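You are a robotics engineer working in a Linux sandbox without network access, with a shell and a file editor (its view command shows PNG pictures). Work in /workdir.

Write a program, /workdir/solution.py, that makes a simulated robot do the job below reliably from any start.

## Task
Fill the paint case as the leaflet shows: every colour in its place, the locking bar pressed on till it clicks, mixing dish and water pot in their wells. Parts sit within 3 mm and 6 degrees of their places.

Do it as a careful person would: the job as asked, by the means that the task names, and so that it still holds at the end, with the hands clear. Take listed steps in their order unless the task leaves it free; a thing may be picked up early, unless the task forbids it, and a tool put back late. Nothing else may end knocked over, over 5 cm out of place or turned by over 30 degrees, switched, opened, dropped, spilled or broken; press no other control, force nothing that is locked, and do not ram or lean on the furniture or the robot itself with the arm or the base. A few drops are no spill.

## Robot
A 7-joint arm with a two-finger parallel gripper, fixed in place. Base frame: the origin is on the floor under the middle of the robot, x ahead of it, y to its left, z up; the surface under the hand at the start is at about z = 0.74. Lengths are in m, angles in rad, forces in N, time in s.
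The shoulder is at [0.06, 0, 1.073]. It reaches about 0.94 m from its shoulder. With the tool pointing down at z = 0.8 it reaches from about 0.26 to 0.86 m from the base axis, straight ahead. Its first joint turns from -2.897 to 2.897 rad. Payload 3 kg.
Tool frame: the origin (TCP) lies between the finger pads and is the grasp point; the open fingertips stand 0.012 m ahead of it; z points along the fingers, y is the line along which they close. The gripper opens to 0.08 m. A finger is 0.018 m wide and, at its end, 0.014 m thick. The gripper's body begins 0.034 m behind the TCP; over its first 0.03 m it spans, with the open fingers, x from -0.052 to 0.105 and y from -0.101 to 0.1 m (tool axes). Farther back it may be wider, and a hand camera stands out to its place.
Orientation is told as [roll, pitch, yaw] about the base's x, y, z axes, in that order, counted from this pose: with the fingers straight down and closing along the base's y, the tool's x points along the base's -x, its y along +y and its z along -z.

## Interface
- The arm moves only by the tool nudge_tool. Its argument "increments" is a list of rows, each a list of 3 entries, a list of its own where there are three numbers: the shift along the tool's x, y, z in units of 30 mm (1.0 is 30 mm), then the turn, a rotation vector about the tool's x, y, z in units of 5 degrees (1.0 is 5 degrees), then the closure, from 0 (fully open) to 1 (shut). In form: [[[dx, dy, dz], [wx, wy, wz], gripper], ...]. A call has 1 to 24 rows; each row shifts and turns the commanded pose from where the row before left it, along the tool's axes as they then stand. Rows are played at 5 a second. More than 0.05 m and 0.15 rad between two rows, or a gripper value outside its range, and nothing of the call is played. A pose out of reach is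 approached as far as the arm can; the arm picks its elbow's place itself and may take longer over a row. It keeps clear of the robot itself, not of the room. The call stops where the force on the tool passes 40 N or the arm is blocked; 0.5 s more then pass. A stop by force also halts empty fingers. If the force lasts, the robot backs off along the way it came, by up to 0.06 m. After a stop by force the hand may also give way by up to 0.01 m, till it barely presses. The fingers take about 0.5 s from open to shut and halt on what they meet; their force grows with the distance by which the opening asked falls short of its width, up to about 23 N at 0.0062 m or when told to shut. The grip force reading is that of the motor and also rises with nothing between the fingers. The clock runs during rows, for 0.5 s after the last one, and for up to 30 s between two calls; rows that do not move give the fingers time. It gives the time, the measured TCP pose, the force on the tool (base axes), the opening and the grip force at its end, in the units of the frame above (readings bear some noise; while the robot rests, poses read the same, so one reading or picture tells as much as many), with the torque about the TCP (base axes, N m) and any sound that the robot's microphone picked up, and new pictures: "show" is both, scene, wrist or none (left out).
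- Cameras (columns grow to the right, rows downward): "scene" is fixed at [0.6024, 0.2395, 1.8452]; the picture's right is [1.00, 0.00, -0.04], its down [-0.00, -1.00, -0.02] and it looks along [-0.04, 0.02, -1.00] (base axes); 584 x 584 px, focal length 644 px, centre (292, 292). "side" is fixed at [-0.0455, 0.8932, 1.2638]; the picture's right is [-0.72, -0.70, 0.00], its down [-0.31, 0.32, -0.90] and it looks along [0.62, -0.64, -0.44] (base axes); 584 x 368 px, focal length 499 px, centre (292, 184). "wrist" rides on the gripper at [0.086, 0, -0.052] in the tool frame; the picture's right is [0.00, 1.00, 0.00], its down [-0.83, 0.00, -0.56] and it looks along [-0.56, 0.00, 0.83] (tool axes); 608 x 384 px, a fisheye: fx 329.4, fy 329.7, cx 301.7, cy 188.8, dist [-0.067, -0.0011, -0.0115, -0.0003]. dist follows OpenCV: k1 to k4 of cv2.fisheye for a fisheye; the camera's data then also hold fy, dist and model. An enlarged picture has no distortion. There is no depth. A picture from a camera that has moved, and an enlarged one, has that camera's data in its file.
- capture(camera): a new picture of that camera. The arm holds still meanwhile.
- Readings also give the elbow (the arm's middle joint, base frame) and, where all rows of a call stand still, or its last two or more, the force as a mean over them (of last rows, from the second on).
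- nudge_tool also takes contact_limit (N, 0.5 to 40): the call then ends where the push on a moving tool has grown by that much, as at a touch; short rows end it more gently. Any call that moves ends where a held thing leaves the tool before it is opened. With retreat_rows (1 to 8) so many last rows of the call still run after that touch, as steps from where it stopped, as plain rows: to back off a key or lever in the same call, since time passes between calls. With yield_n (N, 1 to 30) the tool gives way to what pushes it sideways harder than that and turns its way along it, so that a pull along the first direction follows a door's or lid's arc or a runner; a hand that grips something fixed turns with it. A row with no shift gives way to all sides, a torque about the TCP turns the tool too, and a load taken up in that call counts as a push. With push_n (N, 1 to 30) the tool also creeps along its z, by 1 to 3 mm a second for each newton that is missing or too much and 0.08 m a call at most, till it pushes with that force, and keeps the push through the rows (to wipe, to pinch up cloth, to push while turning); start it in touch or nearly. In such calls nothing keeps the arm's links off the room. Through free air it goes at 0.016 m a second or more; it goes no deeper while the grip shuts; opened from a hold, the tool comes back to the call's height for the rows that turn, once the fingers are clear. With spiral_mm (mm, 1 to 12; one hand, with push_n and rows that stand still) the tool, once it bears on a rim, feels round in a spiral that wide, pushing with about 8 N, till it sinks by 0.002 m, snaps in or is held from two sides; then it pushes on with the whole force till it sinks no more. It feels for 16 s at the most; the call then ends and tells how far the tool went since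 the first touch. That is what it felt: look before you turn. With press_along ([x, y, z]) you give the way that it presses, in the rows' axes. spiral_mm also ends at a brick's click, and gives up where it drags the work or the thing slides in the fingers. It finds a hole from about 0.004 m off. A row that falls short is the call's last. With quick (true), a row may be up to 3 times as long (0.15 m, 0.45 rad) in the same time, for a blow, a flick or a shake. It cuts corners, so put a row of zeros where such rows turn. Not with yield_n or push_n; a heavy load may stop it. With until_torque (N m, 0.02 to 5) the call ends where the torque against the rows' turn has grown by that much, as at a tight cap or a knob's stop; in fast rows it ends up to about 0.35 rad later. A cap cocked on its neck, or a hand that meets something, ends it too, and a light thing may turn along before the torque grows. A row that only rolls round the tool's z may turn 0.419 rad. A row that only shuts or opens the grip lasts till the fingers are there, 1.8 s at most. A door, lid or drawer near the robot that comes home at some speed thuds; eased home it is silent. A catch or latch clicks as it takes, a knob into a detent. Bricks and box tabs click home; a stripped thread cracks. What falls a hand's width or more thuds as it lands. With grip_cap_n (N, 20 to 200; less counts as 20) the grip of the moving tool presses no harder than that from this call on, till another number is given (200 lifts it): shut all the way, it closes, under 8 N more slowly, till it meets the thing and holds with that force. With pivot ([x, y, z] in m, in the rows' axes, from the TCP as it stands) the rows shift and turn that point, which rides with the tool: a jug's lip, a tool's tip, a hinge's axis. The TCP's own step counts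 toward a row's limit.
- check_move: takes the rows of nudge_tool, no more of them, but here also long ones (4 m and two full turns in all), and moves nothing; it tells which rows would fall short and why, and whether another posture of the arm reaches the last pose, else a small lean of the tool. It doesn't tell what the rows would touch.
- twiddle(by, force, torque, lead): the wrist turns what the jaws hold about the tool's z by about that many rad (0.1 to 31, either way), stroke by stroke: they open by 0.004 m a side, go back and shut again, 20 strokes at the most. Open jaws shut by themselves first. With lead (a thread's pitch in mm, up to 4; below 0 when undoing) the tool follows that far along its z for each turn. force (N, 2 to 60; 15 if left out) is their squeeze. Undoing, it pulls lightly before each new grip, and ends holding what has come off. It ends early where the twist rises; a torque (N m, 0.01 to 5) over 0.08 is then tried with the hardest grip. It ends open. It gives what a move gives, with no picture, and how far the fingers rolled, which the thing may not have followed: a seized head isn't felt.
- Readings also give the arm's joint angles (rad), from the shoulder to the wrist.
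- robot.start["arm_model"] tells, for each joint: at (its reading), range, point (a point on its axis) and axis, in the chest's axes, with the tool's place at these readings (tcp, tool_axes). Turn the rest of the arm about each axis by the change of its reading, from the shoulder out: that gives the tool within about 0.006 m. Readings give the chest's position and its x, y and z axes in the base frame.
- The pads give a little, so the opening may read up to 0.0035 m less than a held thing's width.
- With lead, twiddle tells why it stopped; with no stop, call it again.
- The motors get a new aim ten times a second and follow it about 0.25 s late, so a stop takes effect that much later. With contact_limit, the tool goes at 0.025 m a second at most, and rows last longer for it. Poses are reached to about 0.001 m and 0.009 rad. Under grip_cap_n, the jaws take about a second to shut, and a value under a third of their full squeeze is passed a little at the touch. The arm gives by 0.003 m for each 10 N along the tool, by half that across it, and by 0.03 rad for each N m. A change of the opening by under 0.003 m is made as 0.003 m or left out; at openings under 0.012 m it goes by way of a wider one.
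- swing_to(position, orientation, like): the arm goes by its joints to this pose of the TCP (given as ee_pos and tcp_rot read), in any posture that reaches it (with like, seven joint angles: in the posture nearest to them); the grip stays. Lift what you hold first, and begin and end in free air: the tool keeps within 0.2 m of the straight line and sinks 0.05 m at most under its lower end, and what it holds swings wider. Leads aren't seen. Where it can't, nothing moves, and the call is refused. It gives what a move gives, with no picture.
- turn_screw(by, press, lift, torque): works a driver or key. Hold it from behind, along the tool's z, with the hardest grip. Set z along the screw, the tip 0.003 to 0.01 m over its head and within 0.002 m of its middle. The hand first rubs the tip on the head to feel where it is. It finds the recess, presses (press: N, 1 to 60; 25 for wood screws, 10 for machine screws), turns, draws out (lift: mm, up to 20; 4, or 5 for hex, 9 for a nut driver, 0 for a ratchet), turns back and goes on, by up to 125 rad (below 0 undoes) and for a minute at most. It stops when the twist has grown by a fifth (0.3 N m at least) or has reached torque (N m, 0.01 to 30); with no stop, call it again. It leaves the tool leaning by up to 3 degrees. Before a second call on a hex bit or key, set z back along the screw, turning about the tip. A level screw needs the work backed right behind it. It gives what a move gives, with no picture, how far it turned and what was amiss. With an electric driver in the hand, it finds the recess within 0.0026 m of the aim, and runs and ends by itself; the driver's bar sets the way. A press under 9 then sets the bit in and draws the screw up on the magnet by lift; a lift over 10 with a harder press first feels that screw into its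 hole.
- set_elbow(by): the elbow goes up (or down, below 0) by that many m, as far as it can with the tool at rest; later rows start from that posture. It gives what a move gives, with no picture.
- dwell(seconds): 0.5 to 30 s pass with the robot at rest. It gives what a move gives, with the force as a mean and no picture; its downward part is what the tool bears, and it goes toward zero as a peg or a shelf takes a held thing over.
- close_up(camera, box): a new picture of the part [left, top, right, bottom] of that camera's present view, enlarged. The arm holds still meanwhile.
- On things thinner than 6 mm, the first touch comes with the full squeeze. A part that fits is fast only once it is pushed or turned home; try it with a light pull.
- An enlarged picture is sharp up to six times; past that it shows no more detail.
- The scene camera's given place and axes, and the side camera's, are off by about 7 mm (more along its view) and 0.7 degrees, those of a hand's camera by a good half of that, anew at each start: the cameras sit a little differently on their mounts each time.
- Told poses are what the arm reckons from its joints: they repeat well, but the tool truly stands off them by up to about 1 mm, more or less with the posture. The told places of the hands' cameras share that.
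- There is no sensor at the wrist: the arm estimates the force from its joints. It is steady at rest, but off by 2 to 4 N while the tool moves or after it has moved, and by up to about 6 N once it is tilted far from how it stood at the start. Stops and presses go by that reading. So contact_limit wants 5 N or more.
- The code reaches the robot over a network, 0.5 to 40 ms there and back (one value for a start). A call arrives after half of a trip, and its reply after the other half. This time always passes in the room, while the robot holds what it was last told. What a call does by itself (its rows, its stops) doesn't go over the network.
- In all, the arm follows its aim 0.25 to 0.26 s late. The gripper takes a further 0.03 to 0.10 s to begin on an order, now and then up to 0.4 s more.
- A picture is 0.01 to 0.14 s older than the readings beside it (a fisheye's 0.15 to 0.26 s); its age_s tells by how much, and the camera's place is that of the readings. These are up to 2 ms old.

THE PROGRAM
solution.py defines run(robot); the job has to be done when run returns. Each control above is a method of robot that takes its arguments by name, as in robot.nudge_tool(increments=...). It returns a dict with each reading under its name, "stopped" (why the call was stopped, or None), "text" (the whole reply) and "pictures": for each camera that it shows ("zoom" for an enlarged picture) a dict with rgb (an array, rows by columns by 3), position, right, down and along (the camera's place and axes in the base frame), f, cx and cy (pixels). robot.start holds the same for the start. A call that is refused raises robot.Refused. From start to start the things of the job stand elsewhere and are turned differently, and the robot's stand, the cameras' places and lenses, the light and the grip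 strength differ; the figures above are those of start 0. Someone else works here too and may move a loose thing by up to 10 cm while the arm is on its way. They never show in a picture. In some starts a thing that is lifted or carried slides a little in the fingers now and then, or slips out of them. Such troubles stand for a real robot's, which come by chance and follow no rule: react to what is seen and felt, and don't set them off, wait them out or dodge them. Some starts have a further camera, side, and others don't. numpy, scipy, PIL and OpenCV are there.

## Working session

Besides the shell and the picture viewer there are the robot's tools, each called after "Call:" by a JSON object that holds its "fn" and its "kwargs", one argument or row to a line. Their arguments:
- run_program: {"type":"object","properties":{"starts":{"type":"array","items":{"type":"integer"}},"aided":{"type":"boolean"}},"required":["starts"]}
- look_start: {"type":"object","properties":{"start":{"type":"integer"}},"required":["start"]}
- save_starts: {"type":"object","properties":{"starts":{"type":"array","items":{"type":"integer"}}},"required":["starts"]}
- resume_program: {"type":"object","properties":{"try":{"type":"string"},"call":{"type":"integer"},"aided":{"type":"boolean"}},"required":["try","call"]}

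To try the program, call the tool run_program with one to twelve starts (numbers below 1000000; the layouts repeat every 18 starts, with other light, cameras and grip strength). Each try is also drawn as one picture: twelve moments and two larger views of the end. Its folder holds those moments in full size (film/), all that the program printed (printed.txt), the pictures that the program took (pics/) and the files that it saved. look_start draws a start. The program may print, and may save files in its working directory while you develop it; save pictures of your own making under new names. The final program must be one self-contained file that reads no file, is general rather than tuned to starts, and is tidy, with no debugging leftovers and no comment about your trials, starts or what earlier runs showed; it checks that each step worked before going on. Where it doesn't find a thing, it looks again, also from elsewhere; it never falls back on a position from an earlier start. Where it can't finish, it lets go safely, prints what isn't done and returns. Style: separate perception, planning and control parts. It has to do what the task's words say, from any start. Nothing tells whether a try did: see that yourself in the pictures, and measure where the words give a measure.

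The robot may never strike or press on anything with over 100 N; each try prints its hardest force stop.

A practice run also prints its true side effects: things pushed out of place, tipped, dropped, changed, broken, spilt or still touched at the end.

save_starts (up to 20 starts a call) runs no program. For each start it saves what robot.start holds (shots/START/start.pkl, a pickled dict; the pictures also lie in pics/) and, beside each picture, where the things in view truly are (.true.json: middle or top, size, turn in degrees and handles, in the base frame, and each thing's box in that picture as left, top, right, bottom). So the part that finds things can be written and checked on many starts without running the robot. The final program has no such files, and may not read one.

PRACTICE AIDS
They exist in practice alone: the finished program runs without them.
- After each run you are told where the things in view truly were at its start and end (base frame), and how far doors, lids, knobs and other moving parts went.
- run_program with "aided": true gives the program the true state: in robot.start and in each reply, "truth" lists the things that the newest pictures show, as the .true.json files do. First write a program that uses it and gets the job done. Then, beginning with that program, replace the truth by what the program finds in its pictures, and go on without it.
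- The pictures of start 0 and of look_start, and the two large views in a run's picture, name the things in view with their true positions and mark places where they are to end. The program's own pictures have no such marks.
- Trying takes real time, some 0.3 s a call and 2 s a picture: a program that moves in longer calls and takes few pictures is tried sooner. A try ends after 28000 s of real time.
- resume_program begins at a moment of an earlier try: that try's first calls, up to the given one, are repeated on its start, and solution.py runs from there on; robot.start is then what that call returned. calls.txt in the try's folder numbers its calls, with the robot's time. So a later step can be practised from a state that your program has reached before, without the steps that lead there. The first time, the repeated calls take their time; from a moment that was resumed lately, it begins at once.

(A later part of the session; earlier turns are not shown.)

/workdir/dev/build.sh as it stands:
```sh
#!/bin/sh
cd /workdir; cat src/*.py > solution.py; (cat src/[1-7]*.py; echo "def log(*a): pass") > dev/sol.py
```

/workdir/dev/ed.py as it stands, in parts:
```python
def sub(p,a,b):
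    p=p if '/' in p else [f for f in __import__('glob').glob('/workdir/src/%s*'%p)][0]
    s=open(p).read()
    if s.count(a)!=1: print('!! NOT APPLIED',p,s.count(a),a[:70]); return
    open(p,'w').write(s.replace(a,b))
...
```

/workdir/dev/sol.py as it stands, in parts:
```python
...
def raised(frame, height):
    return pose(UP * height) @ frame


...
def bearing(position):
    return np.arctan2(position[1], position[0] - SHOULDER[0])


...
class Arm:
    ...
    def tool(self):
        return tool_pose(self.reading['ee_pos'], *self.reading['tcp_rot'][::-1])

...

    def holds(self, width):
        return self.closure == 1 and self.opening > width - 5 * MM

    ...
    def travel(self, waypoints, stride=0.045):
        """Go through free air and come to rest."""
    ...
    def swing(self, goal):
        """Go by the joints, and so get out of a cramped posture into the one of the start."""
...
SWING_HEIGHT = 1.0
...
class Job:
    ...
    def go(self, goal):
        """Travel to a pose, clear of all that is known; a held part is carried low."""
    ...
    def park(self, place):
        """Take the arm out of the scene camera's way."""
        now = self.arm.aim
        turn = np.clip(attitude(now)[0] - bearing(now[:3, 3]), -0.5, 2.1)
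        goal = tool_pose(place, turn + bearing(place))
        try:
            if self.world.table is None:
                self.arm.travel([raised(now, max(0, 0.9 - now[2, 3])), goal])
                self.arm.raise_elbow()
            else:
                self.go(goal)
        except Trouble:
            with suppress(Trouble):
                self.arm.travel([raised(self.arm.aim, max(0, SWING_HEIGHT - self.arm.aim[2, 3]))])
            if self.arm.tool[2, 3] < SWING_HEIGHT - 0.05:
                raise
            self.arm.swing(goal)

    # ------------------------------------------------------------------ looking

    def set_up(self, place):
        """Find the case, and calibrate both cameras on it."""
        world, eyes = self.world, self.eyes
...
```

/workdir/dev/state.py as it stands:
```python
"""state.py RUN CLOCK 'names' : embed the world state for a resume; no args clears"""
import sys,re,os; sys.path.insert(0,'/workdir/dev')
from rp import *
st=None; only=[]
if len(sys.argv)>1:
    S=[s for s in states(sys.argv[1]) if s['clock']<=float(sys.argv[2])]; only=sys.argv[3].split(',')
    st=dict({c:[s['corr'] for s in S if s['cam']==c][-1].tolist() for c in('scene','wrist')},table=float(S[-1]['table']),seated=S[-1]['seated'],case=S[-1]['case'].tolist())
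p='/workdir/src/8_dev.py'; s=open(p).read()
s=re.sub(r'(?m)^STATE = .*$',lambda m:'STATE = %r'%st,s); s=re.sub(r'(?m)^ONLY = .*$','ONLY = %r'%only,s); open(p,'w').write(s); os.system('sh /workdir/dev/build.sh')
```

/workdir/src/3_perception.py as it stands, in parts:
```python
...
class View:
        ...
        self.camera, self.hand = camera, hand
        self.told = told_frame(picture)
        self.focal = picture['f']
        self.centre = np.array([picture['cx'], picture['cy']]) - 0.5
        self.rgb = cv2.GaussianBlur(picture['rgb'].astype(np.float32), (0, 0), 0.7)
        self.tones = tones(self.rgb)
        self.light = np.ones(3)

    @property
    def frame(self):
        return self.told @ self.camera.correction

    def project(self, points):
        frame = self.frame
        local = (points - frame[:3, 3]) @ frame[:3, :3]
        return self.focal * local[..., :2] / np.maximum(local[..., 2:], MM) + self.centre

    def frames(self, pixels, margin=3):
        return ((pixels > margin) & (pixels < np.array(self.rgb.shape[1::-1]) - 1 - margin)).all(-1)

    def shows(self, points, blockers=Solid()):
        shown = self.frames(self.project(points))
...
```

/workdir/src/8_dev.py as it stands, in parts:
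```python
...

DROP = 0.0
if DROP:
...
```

```bash
cd /workdir && cut -c1-150 runs/019_start9/log.txt | grep -v '   go' | head -70; python dev/state.py 016_start1 760 teal
```

```text
== water pot 909 []
      elbow [0.44, 1.002, 0.314, 1.237, -0.326, 0.461, -3.128] 
  pic 4
    TRUE [-92.9 115.3  -8. ] 0 86 [0.735, 0.792]
look [-0.2 -0.2 -3.7 | -64.3 64.0 68.4] 0.8704 83.86
      elbow [0.806, 1.147, -0.222, 1.049, 0.354, 0.611, -0.262] 
  pic 5
    TRUE [-92.9 115.3  -8. ] 0 86 [0.735, 0.792]
look [-1.4 -1.8 1.6 | 0.1 2.9 1.9] 0.7381 86.77
took [0.4 0.1 -0.6 | 0.3 0.1 0.1] 0.0452 [ 43.2 -21.    0. ] False
  pic 6
    TRUE [-92.2 114.6  24. ] -1 85 [0.767, 0.824]
hold [0.4 1.1 0.6 | -0.1 2.8 0.0] 0.8789 0.0452
      elbow [1.124, 0.316, -0.478, 2.531, -0.354, 0.325, 1.815] 
took down [-46.3 -14.8  -0.1] 90.02
>> water pot: set down on the table
      elbow [-0.201, -0.798, -0.3, 2.806, -0.232, 1.119, 0.702] 
== water pot 974.9 []
  pic 11
    TRUE [ -92.5 -274.4   -8. ] -90 86 [0.733, 0.794]
      elbow [0.127, 0.26, 0.414, 2.512, 0.229, 0.45, -2.009] 
  pic 12
    TRUE [ -92.5 -274.4   -8. ] -90 86 [0.733, 0.794]
look [-3.0 0.1 2.8 | -0.5 3.4 1.7] 0.9037 86.62
  pic 13
    TRUE [ -92.5 -274.4   -8. ] -90 86 [0.733, 0.794]
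look [-0.8 -0.0 -0.3 | 0.0 -0.9 1.3] 0.954 87.5
  pic 14
    TRUE [ -92.5 -274.4   -8. ] -90 86 [0.733, 0.794]
look [1.2 -0.2 -0.1 | -0.1 0.9 2.6] 0.9351 86.63
took [-0.1 0.3 0.4 | 0.3 -0.1 0.1] 0.046 [133.3 -28.    0. ] False
  pic 15
    TRUE [ -92.5 -275.8   23. ] -90 87 [0.763, 0.825]
hold [0.1 0.1 -0.1 | -0.1 -0.4 0.0] 0.9983 0.046
took down [43.7 49.   0. ] 9.92
>> water pot: set down on the table
      elbow [-0.435, -0.759, -0.065, 2.801, -0.054, 1.094, -0.103] 
== water pot 1026 []
  pic 20
    TRUE [ -88.7 -210.    -6. ] 190 0 [0.74, 0.79]
look [1.4 -2.1 -0.0 | 0.0 -0.0 -6.2] 0.8557 2.832e-06
      elbow [0.195, 0.394, 0.374, 2.318, -0.309, 0.468, 1.222] 
  pic 21
    TRUE [-118.7 -269.9   -6. ] 192 0 [0.74, 0.79]
look [0.5 0.5 0.0 | -0.0 0.0 -21.1] 0.001101 8.538e-07
>> water pot: it is not where it was
== water pot 1047 []
  pic 26
    TRUE [-118.7 -269.9   -6. ] 192 0 [0.74, 0.79]
look [1.0 -2.2 -0.0 | 0.0 -0.0 -1.0] 0.8078 1.708e-06
      elbow [0.051, 0.284, 0.531, 2.532, -0.374, 0.384, 2.002] 
  pic 27
    TRUE [-118.7 -269.9   -6. ] 192 0 [0.74, 0.79]
look [0.2 -0.3 -0.0 | -0.0 0.0 -134.5] 0.7604 1.708e-06
took [-0.0 0.0 0.6 | 0.2 -0.2 0.1] 0.0494 [-61.8  -0.    0. ] True
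  pic 28
    TRUE [-119.4 -270.6   26. ] 192 0 [0.772, 0.822]
hold [0.5 -0.1 0.5 | 0.1 0.8 0.3] 0.9262 0.0494
  pic 29
    TRUE [-1.8 -0.5 31. ] 192 1 [0.777, 0.828]
hold [0.5 0.0 0.2 | 0.0 -0.0 0.3] 0.9124 0.0494
case [0.0 0.5 0.1 | 0.0 0.0 -0.0] 0.9253
  pic 30
    TRUE [-1.8  0.9 10. ] 192 1 [0.755, 0.806]
hold [-0.3 0.3 -0.2 | 0.1 0.1 0.4] 0.9311 0.0494
case [-0.1 0.1 -0.2 | 0.0 0.0 0.0] 0.9769
down 0.0035 [0.2 -0.3 -0.3 | 0.5 -0.0 -0.1] [-0.7, 0.2, 1.7]
down 0 [0.1 -0.0 -3.7 | 0.5 0.1 -0.1] [-2.0, -1.2, 6.5]
SPIRAL [-1.7 -1.0 -0.7 | -1.4 0.5 0.8] clock: 1091.5
ee_pos: [0.6994, 0.3763, 0.7881]
```

Call:
{"fn": "resume_program", "kwargs": {
  "try": "016_start1",
  "call": 575,
  "aided": true
}}

```text
start 1: the program ran to its end; ended at 889 s after 93 calls; force stops 0; side effects: none; picture: runs/020_start1/film.png
truly, at the start (base frame, m): paint case middle [0.72, 0.12, 0.755], turned -90.0 degrees; white paint pan middle [0.735, -0.057, 0.754], turned 146.0 degrees; yellow paint pan middle [0.583, 0.328, 0.754], turned -104.0 degrees; orange paint pan middle [0.581, -0.072, 0.753], turned 99.0 degrees; red paint pan middle [0.643, 0.444, 0.754], turned -176.0 degrees; pink paint pan middle [0.655, 0.396, 0.754], turned 58.0 degrees; purple paint pan middle [0.638, -0.215, 0.754], turned 178.0 degrees; blue paint pan middle [0.643, -0.075, 0.754], turned 57.0 degrees; teal paint pan middle [0.679, -0.269, 0.754], turned -127.0 degrees; green paint pan middle [0.761, 0.337, 0.754], turned -82.0 degrees; brown paint pan middle [0.687, -0.139, 0.754], turned 152.0 degrees; grey paint pan middle [0.76, 0.417, 0.754], turned -95.0 degrees; black paint pan middle [0.659, 0.321, 0.754], turned -31.0 degrees; mixing dish middle [0.795, -0.16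, 0.754], turned -87.0 degrees; water pot middle [0.836, 0.368, 0.771], turned -89.0 degrees; locking bar middle [0.724, 0.492, 0.757], turned 1.0 degrees
truly, at the end (base frame, m): paint case middle [0.72, 0.12, 0.755], turned -90.0 degrees; white paint pan middle [0.709, 0.221, 0.754], turned -90.0 degrees; yellow paint pan middle [0.709, 0.181, 0.754], turned 90.0 degrees; orange paint pan middle [0.709, 0.14, 0.754], turned -89.0 degrees; red paint pan middle [0.709, 0.1, 0.754], turned -90.0 degrees; pink paint pan middle [0.709, 0.06, 0.754], turned 91.0 degrees; purple paint pan middle [0.709, 0.021, 0.754], turned 90.0 degrees; blue paint pan middle [0.659, 0.22, 0.754], turned 91.0 degrees; teal paint pan middle [0.659, 0.181, 0.754], turned -90.0 degrees; green paint pan middle [0.761, 0.337, 0.754], turned -82.0 degrees; brown paint pan middle [0.687, -0.139, 0.754], turned 152.0 degrees; grey paint pan middle [0.76, 0.417, 0.754], turned -95.0 degrees; black paint pan middle [0.659, 0.321, 0.754], turned -31.0 degrees; mixing dish middle [0.56, 0.12, 0.748], turned -90.0 degrees; water pot middle [0.836, 0.368, 0.771], turned -89.0 degrees; locking bar middle [0.724, 0.492, 0.757], turned 1.0 degrees
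teal pan: the fingers met something on the way down
teal pan: set down on the table
The case is filled and the bar has clicked.
```

```bash
cd /workdir && cut -c1-150 runs/020_start1/log.txt | grep -v '   go' | head -70; python dev/state.py 016_start2 780 grey
```

```text
== teal pan 765.4 []
  pic 4
    TRUE [207.  55.   4.] -44 35 [0.739, 0.777]
      elbow [-0.182, 0.761, 0.133, 1.625, 0.061, 0.918, -2.484] 
  pic 5
    TRUE [207.  55.   4.] -44 35 [0.739, 0.777]
look [0.9 5.4 8.9 | -3.4 -7.0 3.5] 0.9617 34.64
rim 0.1105 0.1233 None None
  pic 6
    TRUE [207.  55.   4.] -44 35 [0.739, 0.777]
look [0.3 -0.6 -0.4 | -5.5 -6.9 1.3] 0.9348 37.63
rim 0.0757 None
  pic 7
    TRUE [207.  55.   4.] -44 35 [0.739, 0.777]
look [-0.4 0.2 -0.1 | 5.0 6.0 -1.2] 0.9186 35.02
rim 0.07842 0.1497 None None
>> teal pan: the fingers met something on the way down
      elbow [-0.288, -0.775, -0.209, 2.803, -0.164, 1.11, -0.883] 
== teal pan 809.1 []
  pic 12
    TRUE [209.  55.   2.] -67 35 [0.739, 0.774]
  pic 13
    TRUE [209.  55.   2.] -67 35 [0.739, 0.774]
look [-2.6 -3.2 0.2 | 0.7 2.2 -25.4] 0.9283 34.33
rim 0.08253 0.1059 None None
  pic 14
    TRUE [209.  55.   2.] -67 35 [0.739, 0.774]
look [-0.9 0.1 -1.4 | -0.6 5.9 0.1] 0.9752 31.47
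rim 0.08475 None
  pic 15
    TRUE [209.  55.   2.] -67 35 [0.739, 0.774]
look [0.3 0.7 0.7 | 5.3 -2.5 0.3] 0.915 37.33
rim 0.08503 0.1117 None None
took [-0.1 -0.2 0.0 | -0.1 0.1 -0.2] 0.0333 [115.3   0.  -10. ] False
  pic 16
    TRUE [209.  56.  34.] -68 35 [0.771, 0.806]
hold [-0.2 -0.4 1.0 | -2.9 -1.3 1.1] 0.8419 0.0333
      elbow [1.309, 0.7, -0.726, 2.496, -0.047, -0.321, -2.279] 
took down [180.1  32.9   1.5] 0.02601
>> teal pan: set down on the table
      elbow [2.306, 0.785, -2.827, 2.791, 0.246, 1.126, -2.311] 
== teal pan 853.2 []
      elbow [2.775, -0.485, -2.33, 2.241, -0.604, 0.642, -0.674] 
  pic 21
    TRUE [ -62. -119.   -6.] 0 0 [0.74, 0.756]
look [0.2 0.3 -0.0 | 0.0 0.0 0.6] 0.9741 2.259e-06
rim 0.1209 None
      elbow [2.852, -0.606, -2.435, 2.206, -0.742, 0.581, -0.585] 
  pic 22
    TRUE [ -62. -119.   -6.] 0 0 [0.74, 0.756]
look [0.2 -0.4 0.0 | -0.0 0.0 0.0] 0.9809 1.207e-06
rim 0.1235 0.1828 None None
took [0.1 0.3 0.7 | -0.1 -0.3 -0.1] 0.0252 [89.8 -0.   0. ] True
  pic 23
    TRUE [ -62. -120.   26.] 0 1 [0.771, 0.788]
hold [-0.4 0.7 -0.2 | 0.2 -0.2 -0.2] 0.9643 0.0252
      elbow [2.859, -0.764, -2.541, 1.874, -0.641, 0.703, -0.878] 
  pic 24
    TRUE [ 0.  0. 31.] 0 0 [0.777, 0.793]
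hold [-0.1 0.0 0.2 | -0.0 -0.5 0.1] 0.9771 0.0252
case [-0.1 0.2 0.4 | 0.0 0.0 0.1] 0.9088
  pic 25
    TRUE [ 0.  0. 11.] 0 1 [0.757, 0.773]
hold [0.4 -0.1 -0.3 | 0.3 0.4 -0.3] 0.9627 0.0252
case [0.8 -0.0 0.1 | 0.0 0.0 -0.0] 0.9458
down 0.0035 [-0.3 -0.2 0.1 | 0.0 -0.1 -0.1] [-0.8, 1.7, 2.5]
down 0 [-0.4 -0.1 -0.3 | 0.1 -0.1 0.0] [0.8, 4.1, 2.0]
  pic 26
    TRUE [-1.  0.  0.] 0 0 [0.746, 0.762]
case [0.0 0.1 -0.4 | -0.0 0.0 -0.0] 0.973
```

Call:
{"fn": "resume_program", "kwargs": {
  "try": "016_start2",
  "call": 598,
  "aided": true
}}

```text
start 2: the program ran to its end; ended at 892 s after 68 calls; force stops 0; side effects: none; picture: runs/021_start2/film.png
truly, at the start (base frame, m): paint case middle [0.663, 0.163, 0.755], turned -92.0 degrees; white paint pan middle [0.607, -0.032, 0.754], turned 126.0 degrees; yellow paint pan middle [0.539, 0.347, 0.754], turned -80.0 degrees; orange paint pan middle [0.562, -0.133, 0.754], turned 4.0 degrees; red paint pan middle [0.536, 0.45, 0.754], turned 119.0 degrees; pink paint pan middle [0.662, 0.438, 0.754], turned 84.0 degrees; purple paint pan middle [0.527, -0.084, 0.752], turned -43.0 degrees; blue paint pan middle [0.543, -0.031, 0.754], turned -174.0 degrees; teal paint pan middle [0.585, -0.211, 0.754], turned 113.0 degrees; green paint pan middle [0.715, 0.38, 0.754], turned -82.0 degrees; brown paint pan middle [0.626, -0.087, 0.754], turned 55.0 degrees; grey paint pan middle [0.715, 0.46, 0.754], turned -96.0 degrees; black paint pan middle [0.616, 0.367, 0.754], turned -120.0 degrees; mixing dish middle [0.745, -0.11, 0.754], turned -87.0 degrees; water pot middle [0.79, 0.41, 0.771], turned -90.0 degrees; locking bar middle [0.68, 0.535, 0.757], turned 0.0 degrees
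truly, at the end (base frame, m): paint case middle [0.661, 0.163, 0.755], turned -92.0 degrees; white paint pan middle [0.653, 0.263, 0.754], turned -92.0 degrees; yellow paint pan middle [0.651, 0.223, 0.754], turned 88.0 degrees; orange paint pan middle [0.65, 0.183, 0.754], turned 88.0 degrees; red paint pan middle [0.65, 0.143, 0.754], turned -92.0 degrees; pink paint pan middle [0.648, 0.103, 0.754], turned 88.0 degrees; purple paint pan middle [0.647, 0.063, 0.754], turned -92.0 degrees; blue paint pan middle [0.603, 0.264, 0.754], turned -91.0 degrees; teal paint pan middle [0.601, 0.224, 0.754], turned 88.0 degrees; green paint pan middle [0.6, 0.185, 0.754], turned -92.0 degrees; brown paint pan middle [0.599, 0.144, 0.754], turned 88.0 degrees; grey paint pan middle [0.598, 0.104, 0.754], turned -91.0 degrees; black paint pan middle [0.616, 0.367, 0.754], turned -120.0 degrees; mixing dish middle [0.745, -0.11, 0.754], turned -87.0 degrees; water pot middle [0.79, 0.41, 0.771], turned -90.0 degrees; locking bar middle [0.68, 0.535, 0.757], turned 0.0 degrees
grey pan: set down on the table
The case is filled and the bar has clicked.
```

```bash
cd /workdir && cat dev/ed.py; grep -n 'set_elbow' runs/020_start1/calls.txt | cut -c1-120 | tail -12; python - <<'E'
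import sys; sys.path.insert(0,'dev')
from ed import *
sub('6','''    def holds(self, width):''','''    @property
    def cramped(self):
        """Whether the shoulder has turned away from the tool, toward the end of its range."""
        return abs(self.reading['joint angles'][0] - bearing(self.tool[:3, 3])) > 1.5

    def holds(self, width):''')
sub('7','''            else:
                self.go(goal)
        except Trouble:
            with suppress(Trouble):
                self.arm.travel([raised(self.arm.aim, max(0, SWING_HEIGHT - self.arm.aim[2, 3]))])
            if self.arm.tool[2, 3] < SWING_HEIGHT - 0.05:
                raise
            self.arm.swing(goal)
''','''            else:
                self.go(goal)
        except Trouble:
            with suppress(Trouble):
                self.arm.travel([raised(self.arm.aim, max(0, SWING_HEIGHT - self.arm.aim[2, 3]))])
            if self.arm.tool[2, 3] < SWING_HEIGHT - 0.05:
                raise
            self.arm.swing(goal)
        if self.arm.cramped:
            with suppress(Trouble):
                self.arm.swing(goal)
''')
E
python dev/state.py 016_start1 760 teal
```

```text
def sub(p,a,b):
    p=p if '/' in p else [f for f in __import__('glob').glob('/workdir/src/%s*'%p)][0]
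    s=open(p).read()
    if s.count(a)!=1: print('!! NOT APPLIED',p,s.count(a),a[:70]); return
    open(p,'w').write(s.replace(a,b))
def cut(p,a,b,new):
    p=p if '/' in p else [f for f in __import__('glob').glob('/workdir/src/%s*'%p)][0]
    s=open(p).read(); i=s.index(a); j=s.index(b,i+1) if b else len(s); open(p,'w').write(s[:i]+new+s[j:])
410:410 558.9 s set_elbow
417:417 567.0 s set_elbow
482:482 638.7 s set_elbow
556:556 731.9 s set_elbow
586:586 788.0 s set_elbow
600:600 809.1 s set_elbow
627:627 843.0 s set_elbow
632:632 853.2 s set_elbow
639:639 860.0 s set_elbow
642:642 862.5 s set_elbow
653:653 875.0 s set_elbow
664:664 888.2 s set_elbow
```

```bash
cd /workdir && sed -n 622,636p runs/020_start1/calls.txt | cut -c1-120
```

```text
622 833.5 s nudge_tool
623 835.0 s nudge_tool
624 835.1 s close_up
625 840.6 s nudge_tool
626 841.5 s nudge_tool
627 843.0 s set_elbow
628 844.9 s nudge_tool
629 845.9 s nudge_tool
630 847.6 s nudge_tool
631 852.0 s nudge_tool
632 853.2 s set_elbow
633 853.2 s close_up
634 853.4 s close_up
635 853.5 s close_up
636 853.6 s close_up
```

Call:
{"fn": "resume_program", "kwargs": {
  "try": "020_start1",
  "call": 630,
  "aided": true
}}

```text
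start 1: the program ran to its end; ended at 911 s after 44 calls; force stops 0; side effects: none; picture: runs/022_start1/film.png
truly, at the start (base frame, m): paint case middle [0.72, 0.12, 0.755], turned -90.0 degrees; white paint pan middle [0.735, -0.057, 0.754], turned 146.0 degrees; yellow paint pan middle [0.583, 0.328, 0.754], turned -104.0 degrees; orange paint pan middle [0.581, -0.072, 0.753], turned 99.0 degrees; red paint pan middle [0.643, 0.444, 0.754], turned -176.0 degrees; pink paint pan middle [0.655, 0.396, 0.754], turned 58.0 degrees; purple paint pan middle [0.638, -0.215, 0.754], turned 178.0 degrees; blue paint pan middle [0.643, -0.075, 0.754], turned 57.0 degrees; teal paint pan middle [0.679, -0.269, 0.754], turned -127.0 degrees; green paint pan middle [0.761, 0.337, 0.754], turned -82.0 degrees; brown paint pan middle [0.687, -0.139, 0.754], turned 152.0 degrees; grey paint pan middle [0.76, 0.417, 0.754], turned -95.0 degrees; black paint pan middle [0.659, 0.321, 0.754], turned -31.0 degrees; mixing dish middle [0.795, -0.16, 0.754], turned -87.0 degrees; water pot middle [0.836, 0.368, 0.771], turned -89.0 degrees; locking bar middle [0.724, 0.492, 0.757], turned 1.0 degrees
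truly, at the end (base frame, m): paint case middle [0.72, 0.12, 0.755], turned -90.0 degrees; white paint pan middle [0.709, 0.221, 0.754], turned -90.0 degrees; yellow paint pan middle [0.709, 0.181, 0.754], turned 90.0 degrees; orange paint pan middle [0.709, 0.14, 0.754], turned -89.0 degrees; red paint pan middle [0.709, 0.1, 0.754], turned -90.0 degrees; pink paint pan middle [0.709, 0.06, 0.754], turned 91.0 degrees; purple paint pan middle [0.709, 0.021, 0.754], turned 90.0 degrees; blue paint pan middle [0.659, 0.22, 0.754], turned 91.0 degrees; teal paint pan middle [0.659, 0.181, 0.754], turned -90.0 degrees; green paint pan middle [0.761, 0.337, 0.754], turned -82.0 degrees; brown paint pan middle [0.687, -0.139, 0.754], turned 152.0 degrees; grey paint pan middle [0.76, 0.417, 0.754], turned -95.0 degrees; black paint pan middle [0.659, 0.321, 0.754], turned -31.0 degrees; mixing dish middle [0.56, 0.12, 0.748], turned -90.0 degrees; water pot middle [0.836, 0.368, 0.771], turned -89.0 degrees; locking bar middle [0.724, 0.492, 0.757], turned 1.0 degrees
The case is filled and the bar has clicked.
```

```bash
cd /workdir && cut -c1-220 runs/022_start1/log.txt | head -30; grep -n '^>>' runs/016_start1/log.txt | head -40
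```

```text
      go [0.7 -1.7 -0.1 | -0.1 -0.3 -0.3] [91.6 -0.3  0.1] [2.01, 0.88, -2.56, 2.78, 0.47, 1.21, -2.52]
      elbow [2.313, 0.784, -2.834, 2.793, 0.243, 1.126, -2.314] 
SWING clock: 860.5
ee_pos: [0.3303, -0.1501, 1.0501]
tcp_rot: [0.003, -0.003, 1.592]
wrist_force: [-0.1, 0.8, 0.6]
moment: [-0.16, 0.01, 0.27]
gripper_width: 0.0799
gripper_force: 0.1
joint angles: [-0.443, -0.757, -0.063, 2.801, -0.047, 1.103, -2.059]
elbow: [-0.085, 0.0628, 1.359]
chest position: [-0.0002, -0.0, 1.073]
chest axes: [[1.0, 0.0, 0.0], [0.0, 1.0, 0.0], [0.0, 0.0, 1.0]]
== teal pan 860.5 []
      go [-0.6 0.5 0.4 | 0.2 0.1 -0.3] [89.5  0.1 -0.2] [0.1, 0.35, 0.35, 2.26, -0.24, 0.55, -0.92]
  pic 4
    TRUE [ -62. -119.   -6.] 0 0 [0.74, 0.756]
look [0.3 -0.2 -0.0 | -0.0 -0.0 0.6] 0.9591 1.207e-06
rim 0.1177 None
      go [0.5 0.1 0.3 | 0.2 0.1 0.4] [89.4  0.1 -0.2] [0.14, 0.48, 0.3, 2.25, -0.32, 0.46, -0.87]
      elbow [0.141, 0.473, 0.297, 2.248, -0.316, 0.456, -0.869] 
  pic 5
    TRUE [ -62. -119.   -6.] 0 0 [0.74, 0.756]
look [-0.2 0.3 -0.0 | 0.0 -0.0 -0.0] 0.9622 1.479e-06
rim 0.1151 0.1851 None None
took [-0.6 0.4 0.3 | -0.3 -0.1 -0.2] 0.0248 [89.7 -0.   0. ] True
  pic 6
    TRUE [ -63. -121.   25.] 0 0 [0.771, 0.788]
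hold [-0.1 -0.7 0.1 | 0.5 -0.2 0.1] 0.9954 0.0248
      go [-0.2 0.5 0.6 | -0.1 0.2 -0.1] [90.1 -0.1  0.6] [0.01, 0.66, 0.29, 1.89, -0.29, 0.63, -1.09]
59:>> white pan: seated
90:>> yellow pan: the arm did not arrive (DROPPED yellow pan)
107:>> white pan: seated
125:>> yellow pan: set down on the table
137:>> yellow pan: it is not where it was
169:>> yellow pan: seated
188:>> orange pan: set down on the table
218:>> orange pan: the arm did not arrive (DROPPED orange pan)
249:>> orange pan: the arm did not arrive (DROPPED orange pan)
295:>> orange pan: seated
314:>> red pan: set down on the table
345:>> red pan: the arm did not arrive (DROPPED red pan)
375:>> red pan: the arm did not arrive (DROPPED red pan)
394:>> red pan: set down on the table
424:>> red pan: the arm did not arrive (DROPPED red pan)
457:>> red pan: seated
490:>> pink pan: seated
542:>> purple pan: seated
574:>> blue pan: seated
603:>> teal pan: the arm did not arrive (DROPPED teal pan)
633:>> teal pan: the arm did not arrive (DROPPED mixing dish)
652:>> mixing dish: set down on the table
655:>> teal pan: the fingers have no room
659:>> teal pan: the fingers have no room
663:>> teal pan: the fingers have no room
667:>> teal pan: the fingers have no room
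671:>> teal pan: the fingers have no room
675:>> teal pan: the fingers have no room
679:>> teal pan: the fingers have no room
683:>> teal pan: the fingers have no room
687:>> teal pan: the fingers have no room
691:>> teal pan: the fingers have no room
695:>> teal pan: the fingers have no room
698:>> Not done: teal pan, green pan, brown pan, grey pan, black pan, locking bar, mixing dish, water pot
```

```bash
cd /workdir && sed -i 's/^DROP = 0.0/DROP = 0.4/' src/8_dev.py && python dev/state.py && grep -n '^DROP\|^ONLY\|^STATE' solution.py
```

```text
1873:STATE = None
1894:ONLY = []
1926:DROP = 0.4
```

Call:
{"fn": "run_program", "kwargs": {
  "starts": [1,9,4,12],
  "aided": true
}}

```text
start 1: the program ran to its end; ended at 897 s after 698 calls; force stops 0; side effects: none; picture: runs/023_start1/film.png
truly, at the start (base frame, m): paint case middle [0.72, 0.12, 0.755], turned -90.0 degrees; white paint pan middle [0.735, -0.057, 0.754], turned 146.0 degrees; yellow paint pan middle [0.583, 0.328, 0.754], turned -104.0 degrees; orange paint pan middle [0.581, -0.072, 0.753], turned 99.0 degrees; red paint pan middle [0.643, 0.444, 0.754], turned -176.0 degrees; pink paint pan middle [0.655, 0.396, 0.754], turned 58.0 degrees; purple paint pan middle [0.638, -0.215, 0.754], turned 178.0 degrees; blue paint pan middle [0.643, -0.075, 0.754], turned 57.0 degrees; teal paint pan middle [0.679, -0.269, 0.754], turned -127.0 degrees; green paint pan middle [0.761, 0.337, 0.754], turned -82.0 degrees; brown paint pan middle [0.687, -0.139, 0.754], turned 152.0 degrees; grey paint pan middle [0.76, 0.417, 0.754], turned -95.0 degrees; black paint pan middle [0.659, 0.321, 0.754], turned -31.0 degrees; mixing dish middle [0.795, -0.16, 0.754], turned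 -87.0 degrees; water pot middle [0.836, 0.368, 0.771], turned -89.0 degrees; locking bar middle [0.724, 0.492, 0.757], turned 1.0 degrees
truly, at the end (base frame, m): paint case middle [0.72, 0.12, 0.755], turned -90.0 degrees; white paint pan middle [0.709, 0.22, 0.754], turned -90.0 degrees; yellow paint pan middle [0.708, 0.18, 0.754], turned -90.0 degrees; orange paint pan middle [0.709, 0.14, 0.754], turned -90.0 degrees; red paint pan middle [0.709, 0.1, 0.754], turned -89.0 degrees; pink paint pan middle [0.709, 0.06, 0.754], turned 90.0 degrees; purple paint pan middle [0.709, 0.02, 0.754], turned 90.0 degrees; blue paint pan middle [0.659, 0.22, 0.754], turned 91.0 degrees; teal paint pan middle [0.659, 0.18, 0.754], turned -90.0 degrees; green paint pan middle [0.659, 0.14, 0.754], turned -90.0 degrees; brown paint pan middle [0.658, 0.1, 0.754], turned 90.0 degrees; grey paint pan middle [0.498, 0.116, 0.753], turned -180.0 degrees; black paint pan middle [0.659, 0.321, 0.754], turned -31.0 degrees; mixing dish middle [0.795, -0.16, 0.754], turned -87.0 degrees; water pot middle [0.836, 0.368, 0.771], turned -89.0 degrees; locking bar middle [0.724, 0.492, 0.757], turned 1.0 degrees
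orange pan: the arm did not arrive (DROPPED orange pan)
red pan: set down on the table
red pan: the arm did not arrive (DROPPED red pan)
red pan: the arm did not arrive (DROPPED red pan)
red pan: set down on the table
pink pan: it is not where it was
pink pan: the arm did not arrive (stopped in row 9: the held thing left the tool; the commanded pose is now the measured one)
brown pan: the arm did not arrive (DROPPED brown pan)
brown pan: set down on the table
grey pan: the arm did not arrive (DROPPED grey pan)
grey pan: set down on the table
grey pan: it is not where it was
grey pan: the fingers have no room
grey pan: the fingers have no room
grey pan: the fingers have no room
grey pan: the fingers have no room
grey pan: the fingers have no room
grey pan: the fingers have no room
grey pan: the fingers have no room
grey pan: the fingers have no room
grey pan: the fingers have no room
grey pan: the fingers have no room
grey pan: the fingers have no room
Not done: grey pan, black pan, locking bar, mixing dish, water pot

start 9: the program ran to its end; ended at 1440 s after 988 calls; force stops 0; side effects: none; picture: runs/023_start9/film.png
truly, at the start (base frame, m): paint case middle [0.599, 0.406, 0.755], turned -46.0 degrees; white paint pan middle [0.732, 0.251, 0.754], turned -46.0 degrees; yellow paint pan middle [0.375, 0.635, 0.754], turned 81.0 degrees; orange paint pan middle [0.709, 0.122, 0.754], turned 83.0 degrees; red paint pan middle [0.358, 0.511, 0.754], turned -99.0 degrees; pink paint pan middle [0.409, 0.6, 0.754], turned 35.0 degrees; purple paint pan middle [0.781, 0.103, 0.754], turned -51.0 degrees; blue paint pan middle [0.682, 0.202, 0.754], turned -53.0 degrees; teal paint pan middle [0.875, 0.139, 0.754], turned -68.0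 degrees; green paint pan middle [0.484, 0.598, 0.754], turned -37.0 degrees; brown paint pan middle [0.803, 0.209, 0.754], turned 29.0 degrees; grey paint pan middle [0.428, 0.654, 0.754], turned -51.0 degrees; black paint pan middle [0.435, 0.548, 0.754], turned -43.0 degrees; mixing dish middle [0.852, 0.272, 0.754], turned -42.0 degrees; water pot middle [0.516, 0.672, 0.771], turned -45.0 degrees; locking bar middle [0.35, 0.682, 0.757], turned 45.0 degrees
truly, at the end (base frame, m): paint case middle [0.597, 0.403, 0.755], turned -46.0 degrees; white paint pan middle [0.52, 0.468, 0.754], turned -45.0 degrees; yellow paint pan middle [0.547, 0.439, 0.754], turned 135.0 degrees; orange paint pan middle [0.576, 0.41, 0.754], turned 134.0 degrees; red paint pan middle [0.603, 0.381, 0.754], turned -46.0 degrees; pink paint pan middle [0.631, 0.353, 0.754], turned -46.0 degrees; purple paint pan middle [0.659, 0.325, 0.754], turned -46.0 degrees; blue paint pan middle [0.483, 0.432, 0.754], turned -46.0 degrees; teal paint pan middle [0.511, 0.404, 0.754], turned -46.0 degrees; green paint pan middle [0.54, 0.375, 0.754], turned -46.0 degrees; brown paint pan middle [0.567, 0.347, 0.754], turned -46.0 degrees; grey paint pan middle [0.595, 0.317, 0.754], turned 134.0 degrees; black paint pan middle [0.623, 0.289, 0.754], turned -45.0 degrees; mixing dish middle [0.604, 0.473, 0.754], turned -46.0 degrees; water pot middle [0.698, 0.377, 0.771], turned -139.0 degrees; locking bar middle [0.571, 0.378, 0.773], turned 134.0 degrees
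white pan: it is not where it was
white pan: the arm did not arrive (DROPPED white pan)
yellow pan: the arm did not arrive (DROPPED yellow pan)
blue pan: the arm did not arrive (DROPPED blue pan)
blue pan: set down on the table
teal pan: set down on the table
brown pan: the arm did not arrive (DROPPED brown pan)
grey pan: the arm did not arrive (DROPPED grey pan)
grey pan: set down on the table
grey pan: set down on the table
grey pan: set down on the table
mixing dish: the arm did not arrive (DROPPED mixing dish)
water pot: the arm did not arrive (DROPPED water pot)
water pot: the arm did not arrive (DROPPED water pot)
water pot: the arm did not arrive (DROPPED water pot)
water pot: the arm did not arrive (DROPPED water pot)
The case is filled and the bar has clicked.

start 4: the program ran to its end; ended at 782 s after 616 calls; force stops 0; side effects: none; picture: runs/023_start4/film.png
truly, at the start (base frame, m): paint case middle [0.67, 0.17, 0.755], turned -90.0 degrees; white paint pan middle [0.624, -0.005, 0.754], turned -164.0 degrees; yellow paint pan middle [0.542, 0.386, 0.754], turned 32.0 degrees; orange paint pan middle [0.575, -0.11, 0.754], turned -99.0 degrees; red paint pan middle [0.589, 0.452, 0.754], turned 74.0 degrees; pink paint pan middle [0.639, 0.432, 0.754], turned -82.0 degrees; purple paint pan middle [0.575, -0.18, 0.754], turned -96.0 degrees; blue paint pan middle [0.575, -0.04, 0.754], turned -98.0 degrees; teal paint pan middle [0.671, -0.229, 0.753], turned 10.0 degrees; green paint pan middle [0.715, 0.38, 0.754], turned -82.0 degrees; brown paint pan middle [0.645, -0.11, 0.754], turned -92.0 degrees; grey paint pan middle [0.687, 0.45, 0.754], turned -78.0 degrees; black paint pan middle [0.647, 0.362, 0.754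], turned 30.0 degrees; mixing dish middle [0.745, -0.11, 0.754], turned -87.0 degrees; water pot middle [0.79, 0.41, 0.771], turned -90.0 degrees; locking bar middle [0.68, 0.535, 0.757], turned 0.0 degrees
truly, at the end (base frame, m): paint case middle [0.668, 0.167, 0.755], turned -90.0 degrees; white paint pan middle [0.658, 0.267, 0.754], turned -90.0 degrees; yellow paint pan middle [0.658, 0.227, 0.754], turned 90.0 degrees; orange paint pan middle [0.658, 0.187, 0.754], turned -90.0 degrees; red paint pan middle [0.657, 0.147, 0.754], turned 90.0 degrees; pink paint pan middle [0.657, 0.107, 0.754], turned -90.0 degrees; purple paint pan middle [0.656, 0.067, 0.754], turned -90.0 degrees; blue paint pan middle [0.607, 0.267, 0.754], turned -90.0 degrees; teal paint pan middle [0.607, 0.227, 0.754], turned 90.0 degrees; green paint pan middle [0.607, 0.187, 0.754], turned 90.0 degrees; brown paint pan middle [0.607, 0.148, 0.754], turned -90.0 degrees; grey paint pan middle [0.649, 0.219, 0.77], turned -69.0 degrees; black paint pan middle [0.647, 0.362, 0.754], turned 30.0 degrees; mixing dish middle [0.745, -0.11, 0.754], turned -87.0 degrees; water pot middle [0.79, 0.41, 0.771], turned -90.0 degrees; locking bar middle [0.68, 0.535, 0.757], turned 0.0 degrees
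teal pan: set down on the table
green pan: the arm did not arrive (DROPPED green pan)
green pan: the arm did not arrive (DROPPED green pan)
green pan: set down on the table
brown pan: the arm did not arrive (DROPPED brown pan)
brown pan: the arm did not arrive (DROPPED brown pan)
grey pan: the arm did not arrive (DROPPED grey pan)
grey pan: the fingers have no room
grey pan: the fingers have no room
grey pan: the fingers have no room
grey pan: the fingers have no room
grey pan: the fingers have no room
grey pan: the fingers have no room
grey pan: the fingers have no room
grey pan: the fingers have no room
grey pan: the fingers have no room
grey pan: the fingers have no room
grey pan: the fingers have no room
grey pan: the fingers have no room
grey pan: the fingers have no room
Not done: grey pan, black pan, locking bar, mixing dish, water pot

start 12: the program ran to its end; ended at 1218 s after 861 calls; force stops 0; side effects: none; picture: runs/023_start12/film.png
truly, at the start (base frame, m): paint case middle [0.53, 0.488, 0.755], turned -45.0 degrees; white paint pan middle [0.656, 0.371, 0.754], turned 56.0 degrees; yellow paint pan middle [0.297, 0.546, 0.754], turned -1.0 degrees; orange paint pan middle [0.673, 0.305, 0.754], turned 150.0 degrees; red paint pan middle [0.258, 0.626, 0.754], turned -46.0 degrees; pink paint pan middle [0.325, 0.663, 0.754], turned 101.0 degrees; purple paint pan middle [0.645, 0.175, 0.752], turned -44.0 degrees; blue paint pan middle [0.655, 0.246, 0.754], turned -90.0 degrees; teal paint pan middle [0.723, 0.2, 0.754], turned -147.0 degrees; green paint pan middle [0.414, 0.668, 0.754], turned -37.0 degrees; brown paint pan middle [0.735, 0.29, 0.754], turned -122.0 degrees; grey paint pan middle [0.357,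 0.725, 0.754], turned -51.0 degrees; black paint pan middle [0.348, 0.61, 0.754], turned -126.0 degrees; mixing dish middle [0.781, 0.343, 0.754], turned -42.0 degrees; water pot middle [0.445, 0.742, 0.771], turned -45.0 degrees; locking bar middle [0.279, 0.753, 0.757], turned 45.0 degrees
truly, at the end (base frame, m): paint case middle [0.53, 0.487, 0.755], turned -45.0 degrees; white paint pan middle [0.373, 0.343, 0.748], turned 152.0 degrees; yellow paint pan middle [0.479, 0.522, 0.754], turned -45.0 degrees; orange paint pan middle [0.508, 0.494, 0.754], turned 135.0 degrees; red paint pan middle [0.537, 0.465, 0.754], turned -45.0 degrees; pink paint pan middle [0.565, 0.437, 0.754], turned 136.0 degrees; purple paint pan middle [0.593, 0.409, 0.754], turned -45.0 degrees; blue paint pan middle [0.415, 0.515, 0.754], turned -45.0 degrees; teal paint pan middle [0.444, 0.486, 0.754], turned 136.0 degrees; green paint pan middle [0.473, 0.458, 0.754], turned 135.0 degrees; brown paint pan middle [0.501, 0.43, 0.754], turned -45.0 degrees; grey paint pan middle [0.53, 0.401, 0.754], turned -45.0 degrees; black paint pan middle [0.558, 0.373, 0.754], turned -44.0 degrees; mixing dish middle [0.781, 0.343, 0.754], turned -42.0 degrees; water pot middle [0.445, 0.742, 0.771], turned -45.0 degrees; locking bar middle [0.404, 0.359, 0.751], turned 135.0 degrees
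purple pan: set down on the table
blue pan: the arm did not arrive (DROPPED blue pan)
blue pan: the arm did not arrive (DROPPED blue pan)
blue pan: the arm did not arrive (DROPPED blue pan)
teal pan: the arm did not arrive (DROPPED teal pan)
teal pan: set down on the table
green pan: the arm did not arrive (DROPPED green pan)
brown pan: the arm did not arrive (DROPPED brown pan)
brown pan: set down on the table
locking bar: the arm did not arrive (DROPPED locking bar)
locking bar: the arm did not arrive (DROPPED locking bar)
locking bar: the arm did not arrive (DROPPED locking bar)
locking bar: set down on the table
white pan: the arm did not arrive (DROPPED grey pan)
white pan: it is not where it was
white pan: the fingers have no room
white pan: the fingers have no room
white pan: the fingers have no room
white pan: the fingers have no room
white pan: the fingers have no room
white pan: the fingers have no room
white pan: the fingers have no room
white pan: the fingers have no room
white pan: the fingers have no room
white pan: the fingers have no room
Not done: white pan, yellow pan, orange pan, red pan, blue pan, teal pan, green pan, brown pan, grey pan, locking bar, mixing dish, water pot
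```

```bash
cd /workdir && cat dev/rp.py; sed -n '/grey pan: the arm did not/,$p' runs/023_start1/log.txt | grep -v '   go\|elbow' | cut -c1-130 | head -70
```

```text
import sys,glob,pickle; sys.path.insert(0,'/workdir/dev')
from sol import *; import ov
np.set_printoptions(precision=1,suppress=True,linewidth=200)
def states(run):
    d=sorted(glob.glob('/workdir/runs/%s*'%run))[-1]; out=[]
    with open(d+'/views.pkl','rb') as f:
        try:
            while 1: out.append(pickle.load(f))
        except EOFError: pass
    return out
def load(st):
    pic=dict(st['pic'],rgb=cv2.imdecode(st['jpg'],1)[...,::-1].copy())
    cam=Camera(st['cam'],4*MM,.5*DEG); cam.correction=st['corr']
    v=View(cam,pic,fingers(st['opening']).grown(1.5*MM).at(st['tool']) if st['cam']=='wrist' else Solid())
    W=World(); W.table=st['table']; W.case.pose=st['case']; W.leaflet=Solid(*st['leaflet'])
    for p,q in zip(W.parts+W.trays,st['parts']+st['trays']): p.pose=q
    W.seated={p for p,s in zip(W.parts,st['seated']) if s}
    return v,W
def part(W,n): return [p for p in W.parts if n in p.name][0]
if __name__=='__main__':
    S=states(sys.argv[1]); ims=[]; size=int(sys.argv[2])
    for a in sys.argv[3:]:
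        n=int(a.rstrip('o')); v,W=load(S[n])
        im=ov.draw(v,[(p.shape,p.pose) for p in W.parts+[W.case] if p.pose is not None] if a.endswith('o') else [],1,W.blockers().grown(-3*MM))
        im=cv2.resize(im,(size,size),interpolation=cv2.INTER_AREA); cv2.putText(im,str(n),(4,20),0,.7,(255,0,255),2); ims.append(im)
    ov.tile(ims,min(len(ims),1600//size))
>> grey pan: the arm did not arrive (DROPPED grey pan)
== grey pan 760.6 []
  pic 183
    TRUE [-27.  24.  11.] -1 157 [0.753, 0.778]
look [1.6 -1.0 4.8 | -24.3 -0.0 2.2] 0.9206 24.32
rim 0.006482 None
  pic 184
    TRUE [-27.  24.  11.] -1 157 [0.753, 0.778]
look [-0.2 -0.2 1.1 | -0.3 0.3 0.3] 0.9684 155.4
rim None None 0.00134 None
took [0.9 0.2 0.5 | -0.1 0.0 0.1] 0.0326 [ -0.6 -14.    0. ] False
  pic 185
    TRUE [-28.  24.  42.] -1 157 [0.784, 0.809]
hold [-0.4 0.3 1.6 | -7.9 -0.1 0.0] 0.8252 0.0326
took down [-89.9  43.5   0.1] 90.02
>> grey pan: set down on the table
== grey pan 806.9 []
  pic 190
    TRUE [ -56. -161.   -1.] -90 90 [0.74, 0.766]
  pic 191
    TRUE [ -56. -161.   -1.] -90 90 [0.74, 0.766]
look [-0.5 -0.0 -3.1 | 0.0 1.9 -0.0] 0.6041 90
rim None 0.09932 0.04835 None
  pic 192
    TRUE [ -56. -161.   -1.] -90 90 [0.74, 0.766]
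look [-1.3 -7.5 -1.4 | -6.0 -166.1 -64.5] 0.8759 47.57
rim None None
  pic 193
    TRUE [ -56. -161.   -1.] -90 90 [0.74, 0.766]
look [-1.8 -4.4 -0.0 | -1.3 -0.0 -4.7] 0.4231 46.3
>> grey pan: it is not where it was
== grey pan 853.2 []
>> grey pan: the fingers have no room
== grey pan 859.7 []
>> grey pan: the fingers have no room
== grey pan 863.3 []
>> grey pan: the fingers have no room
== grey pan 867 []
>> grey pan: the fingers have no room
== grey pan 870.7 []
>> grey pan: the fingers have no room
== grey pan 874.4 []
>> grey pan: the fingers have no room
== grey pan 878.1 []
>> grey pan: the fingers have no room
== grey pan 881.8 []
>> grey pan: the fingers have no room
== grey pan 885.5 []
>> grey pan: the fingers have no room
== grey pan 889.3 []
>> grey pan: the fingers have no room
== grey pan 893 []
>> grey pan: the fingers have no room
>> Not done: grey pan, black pan, locking bar, mixing dish, water pot
```

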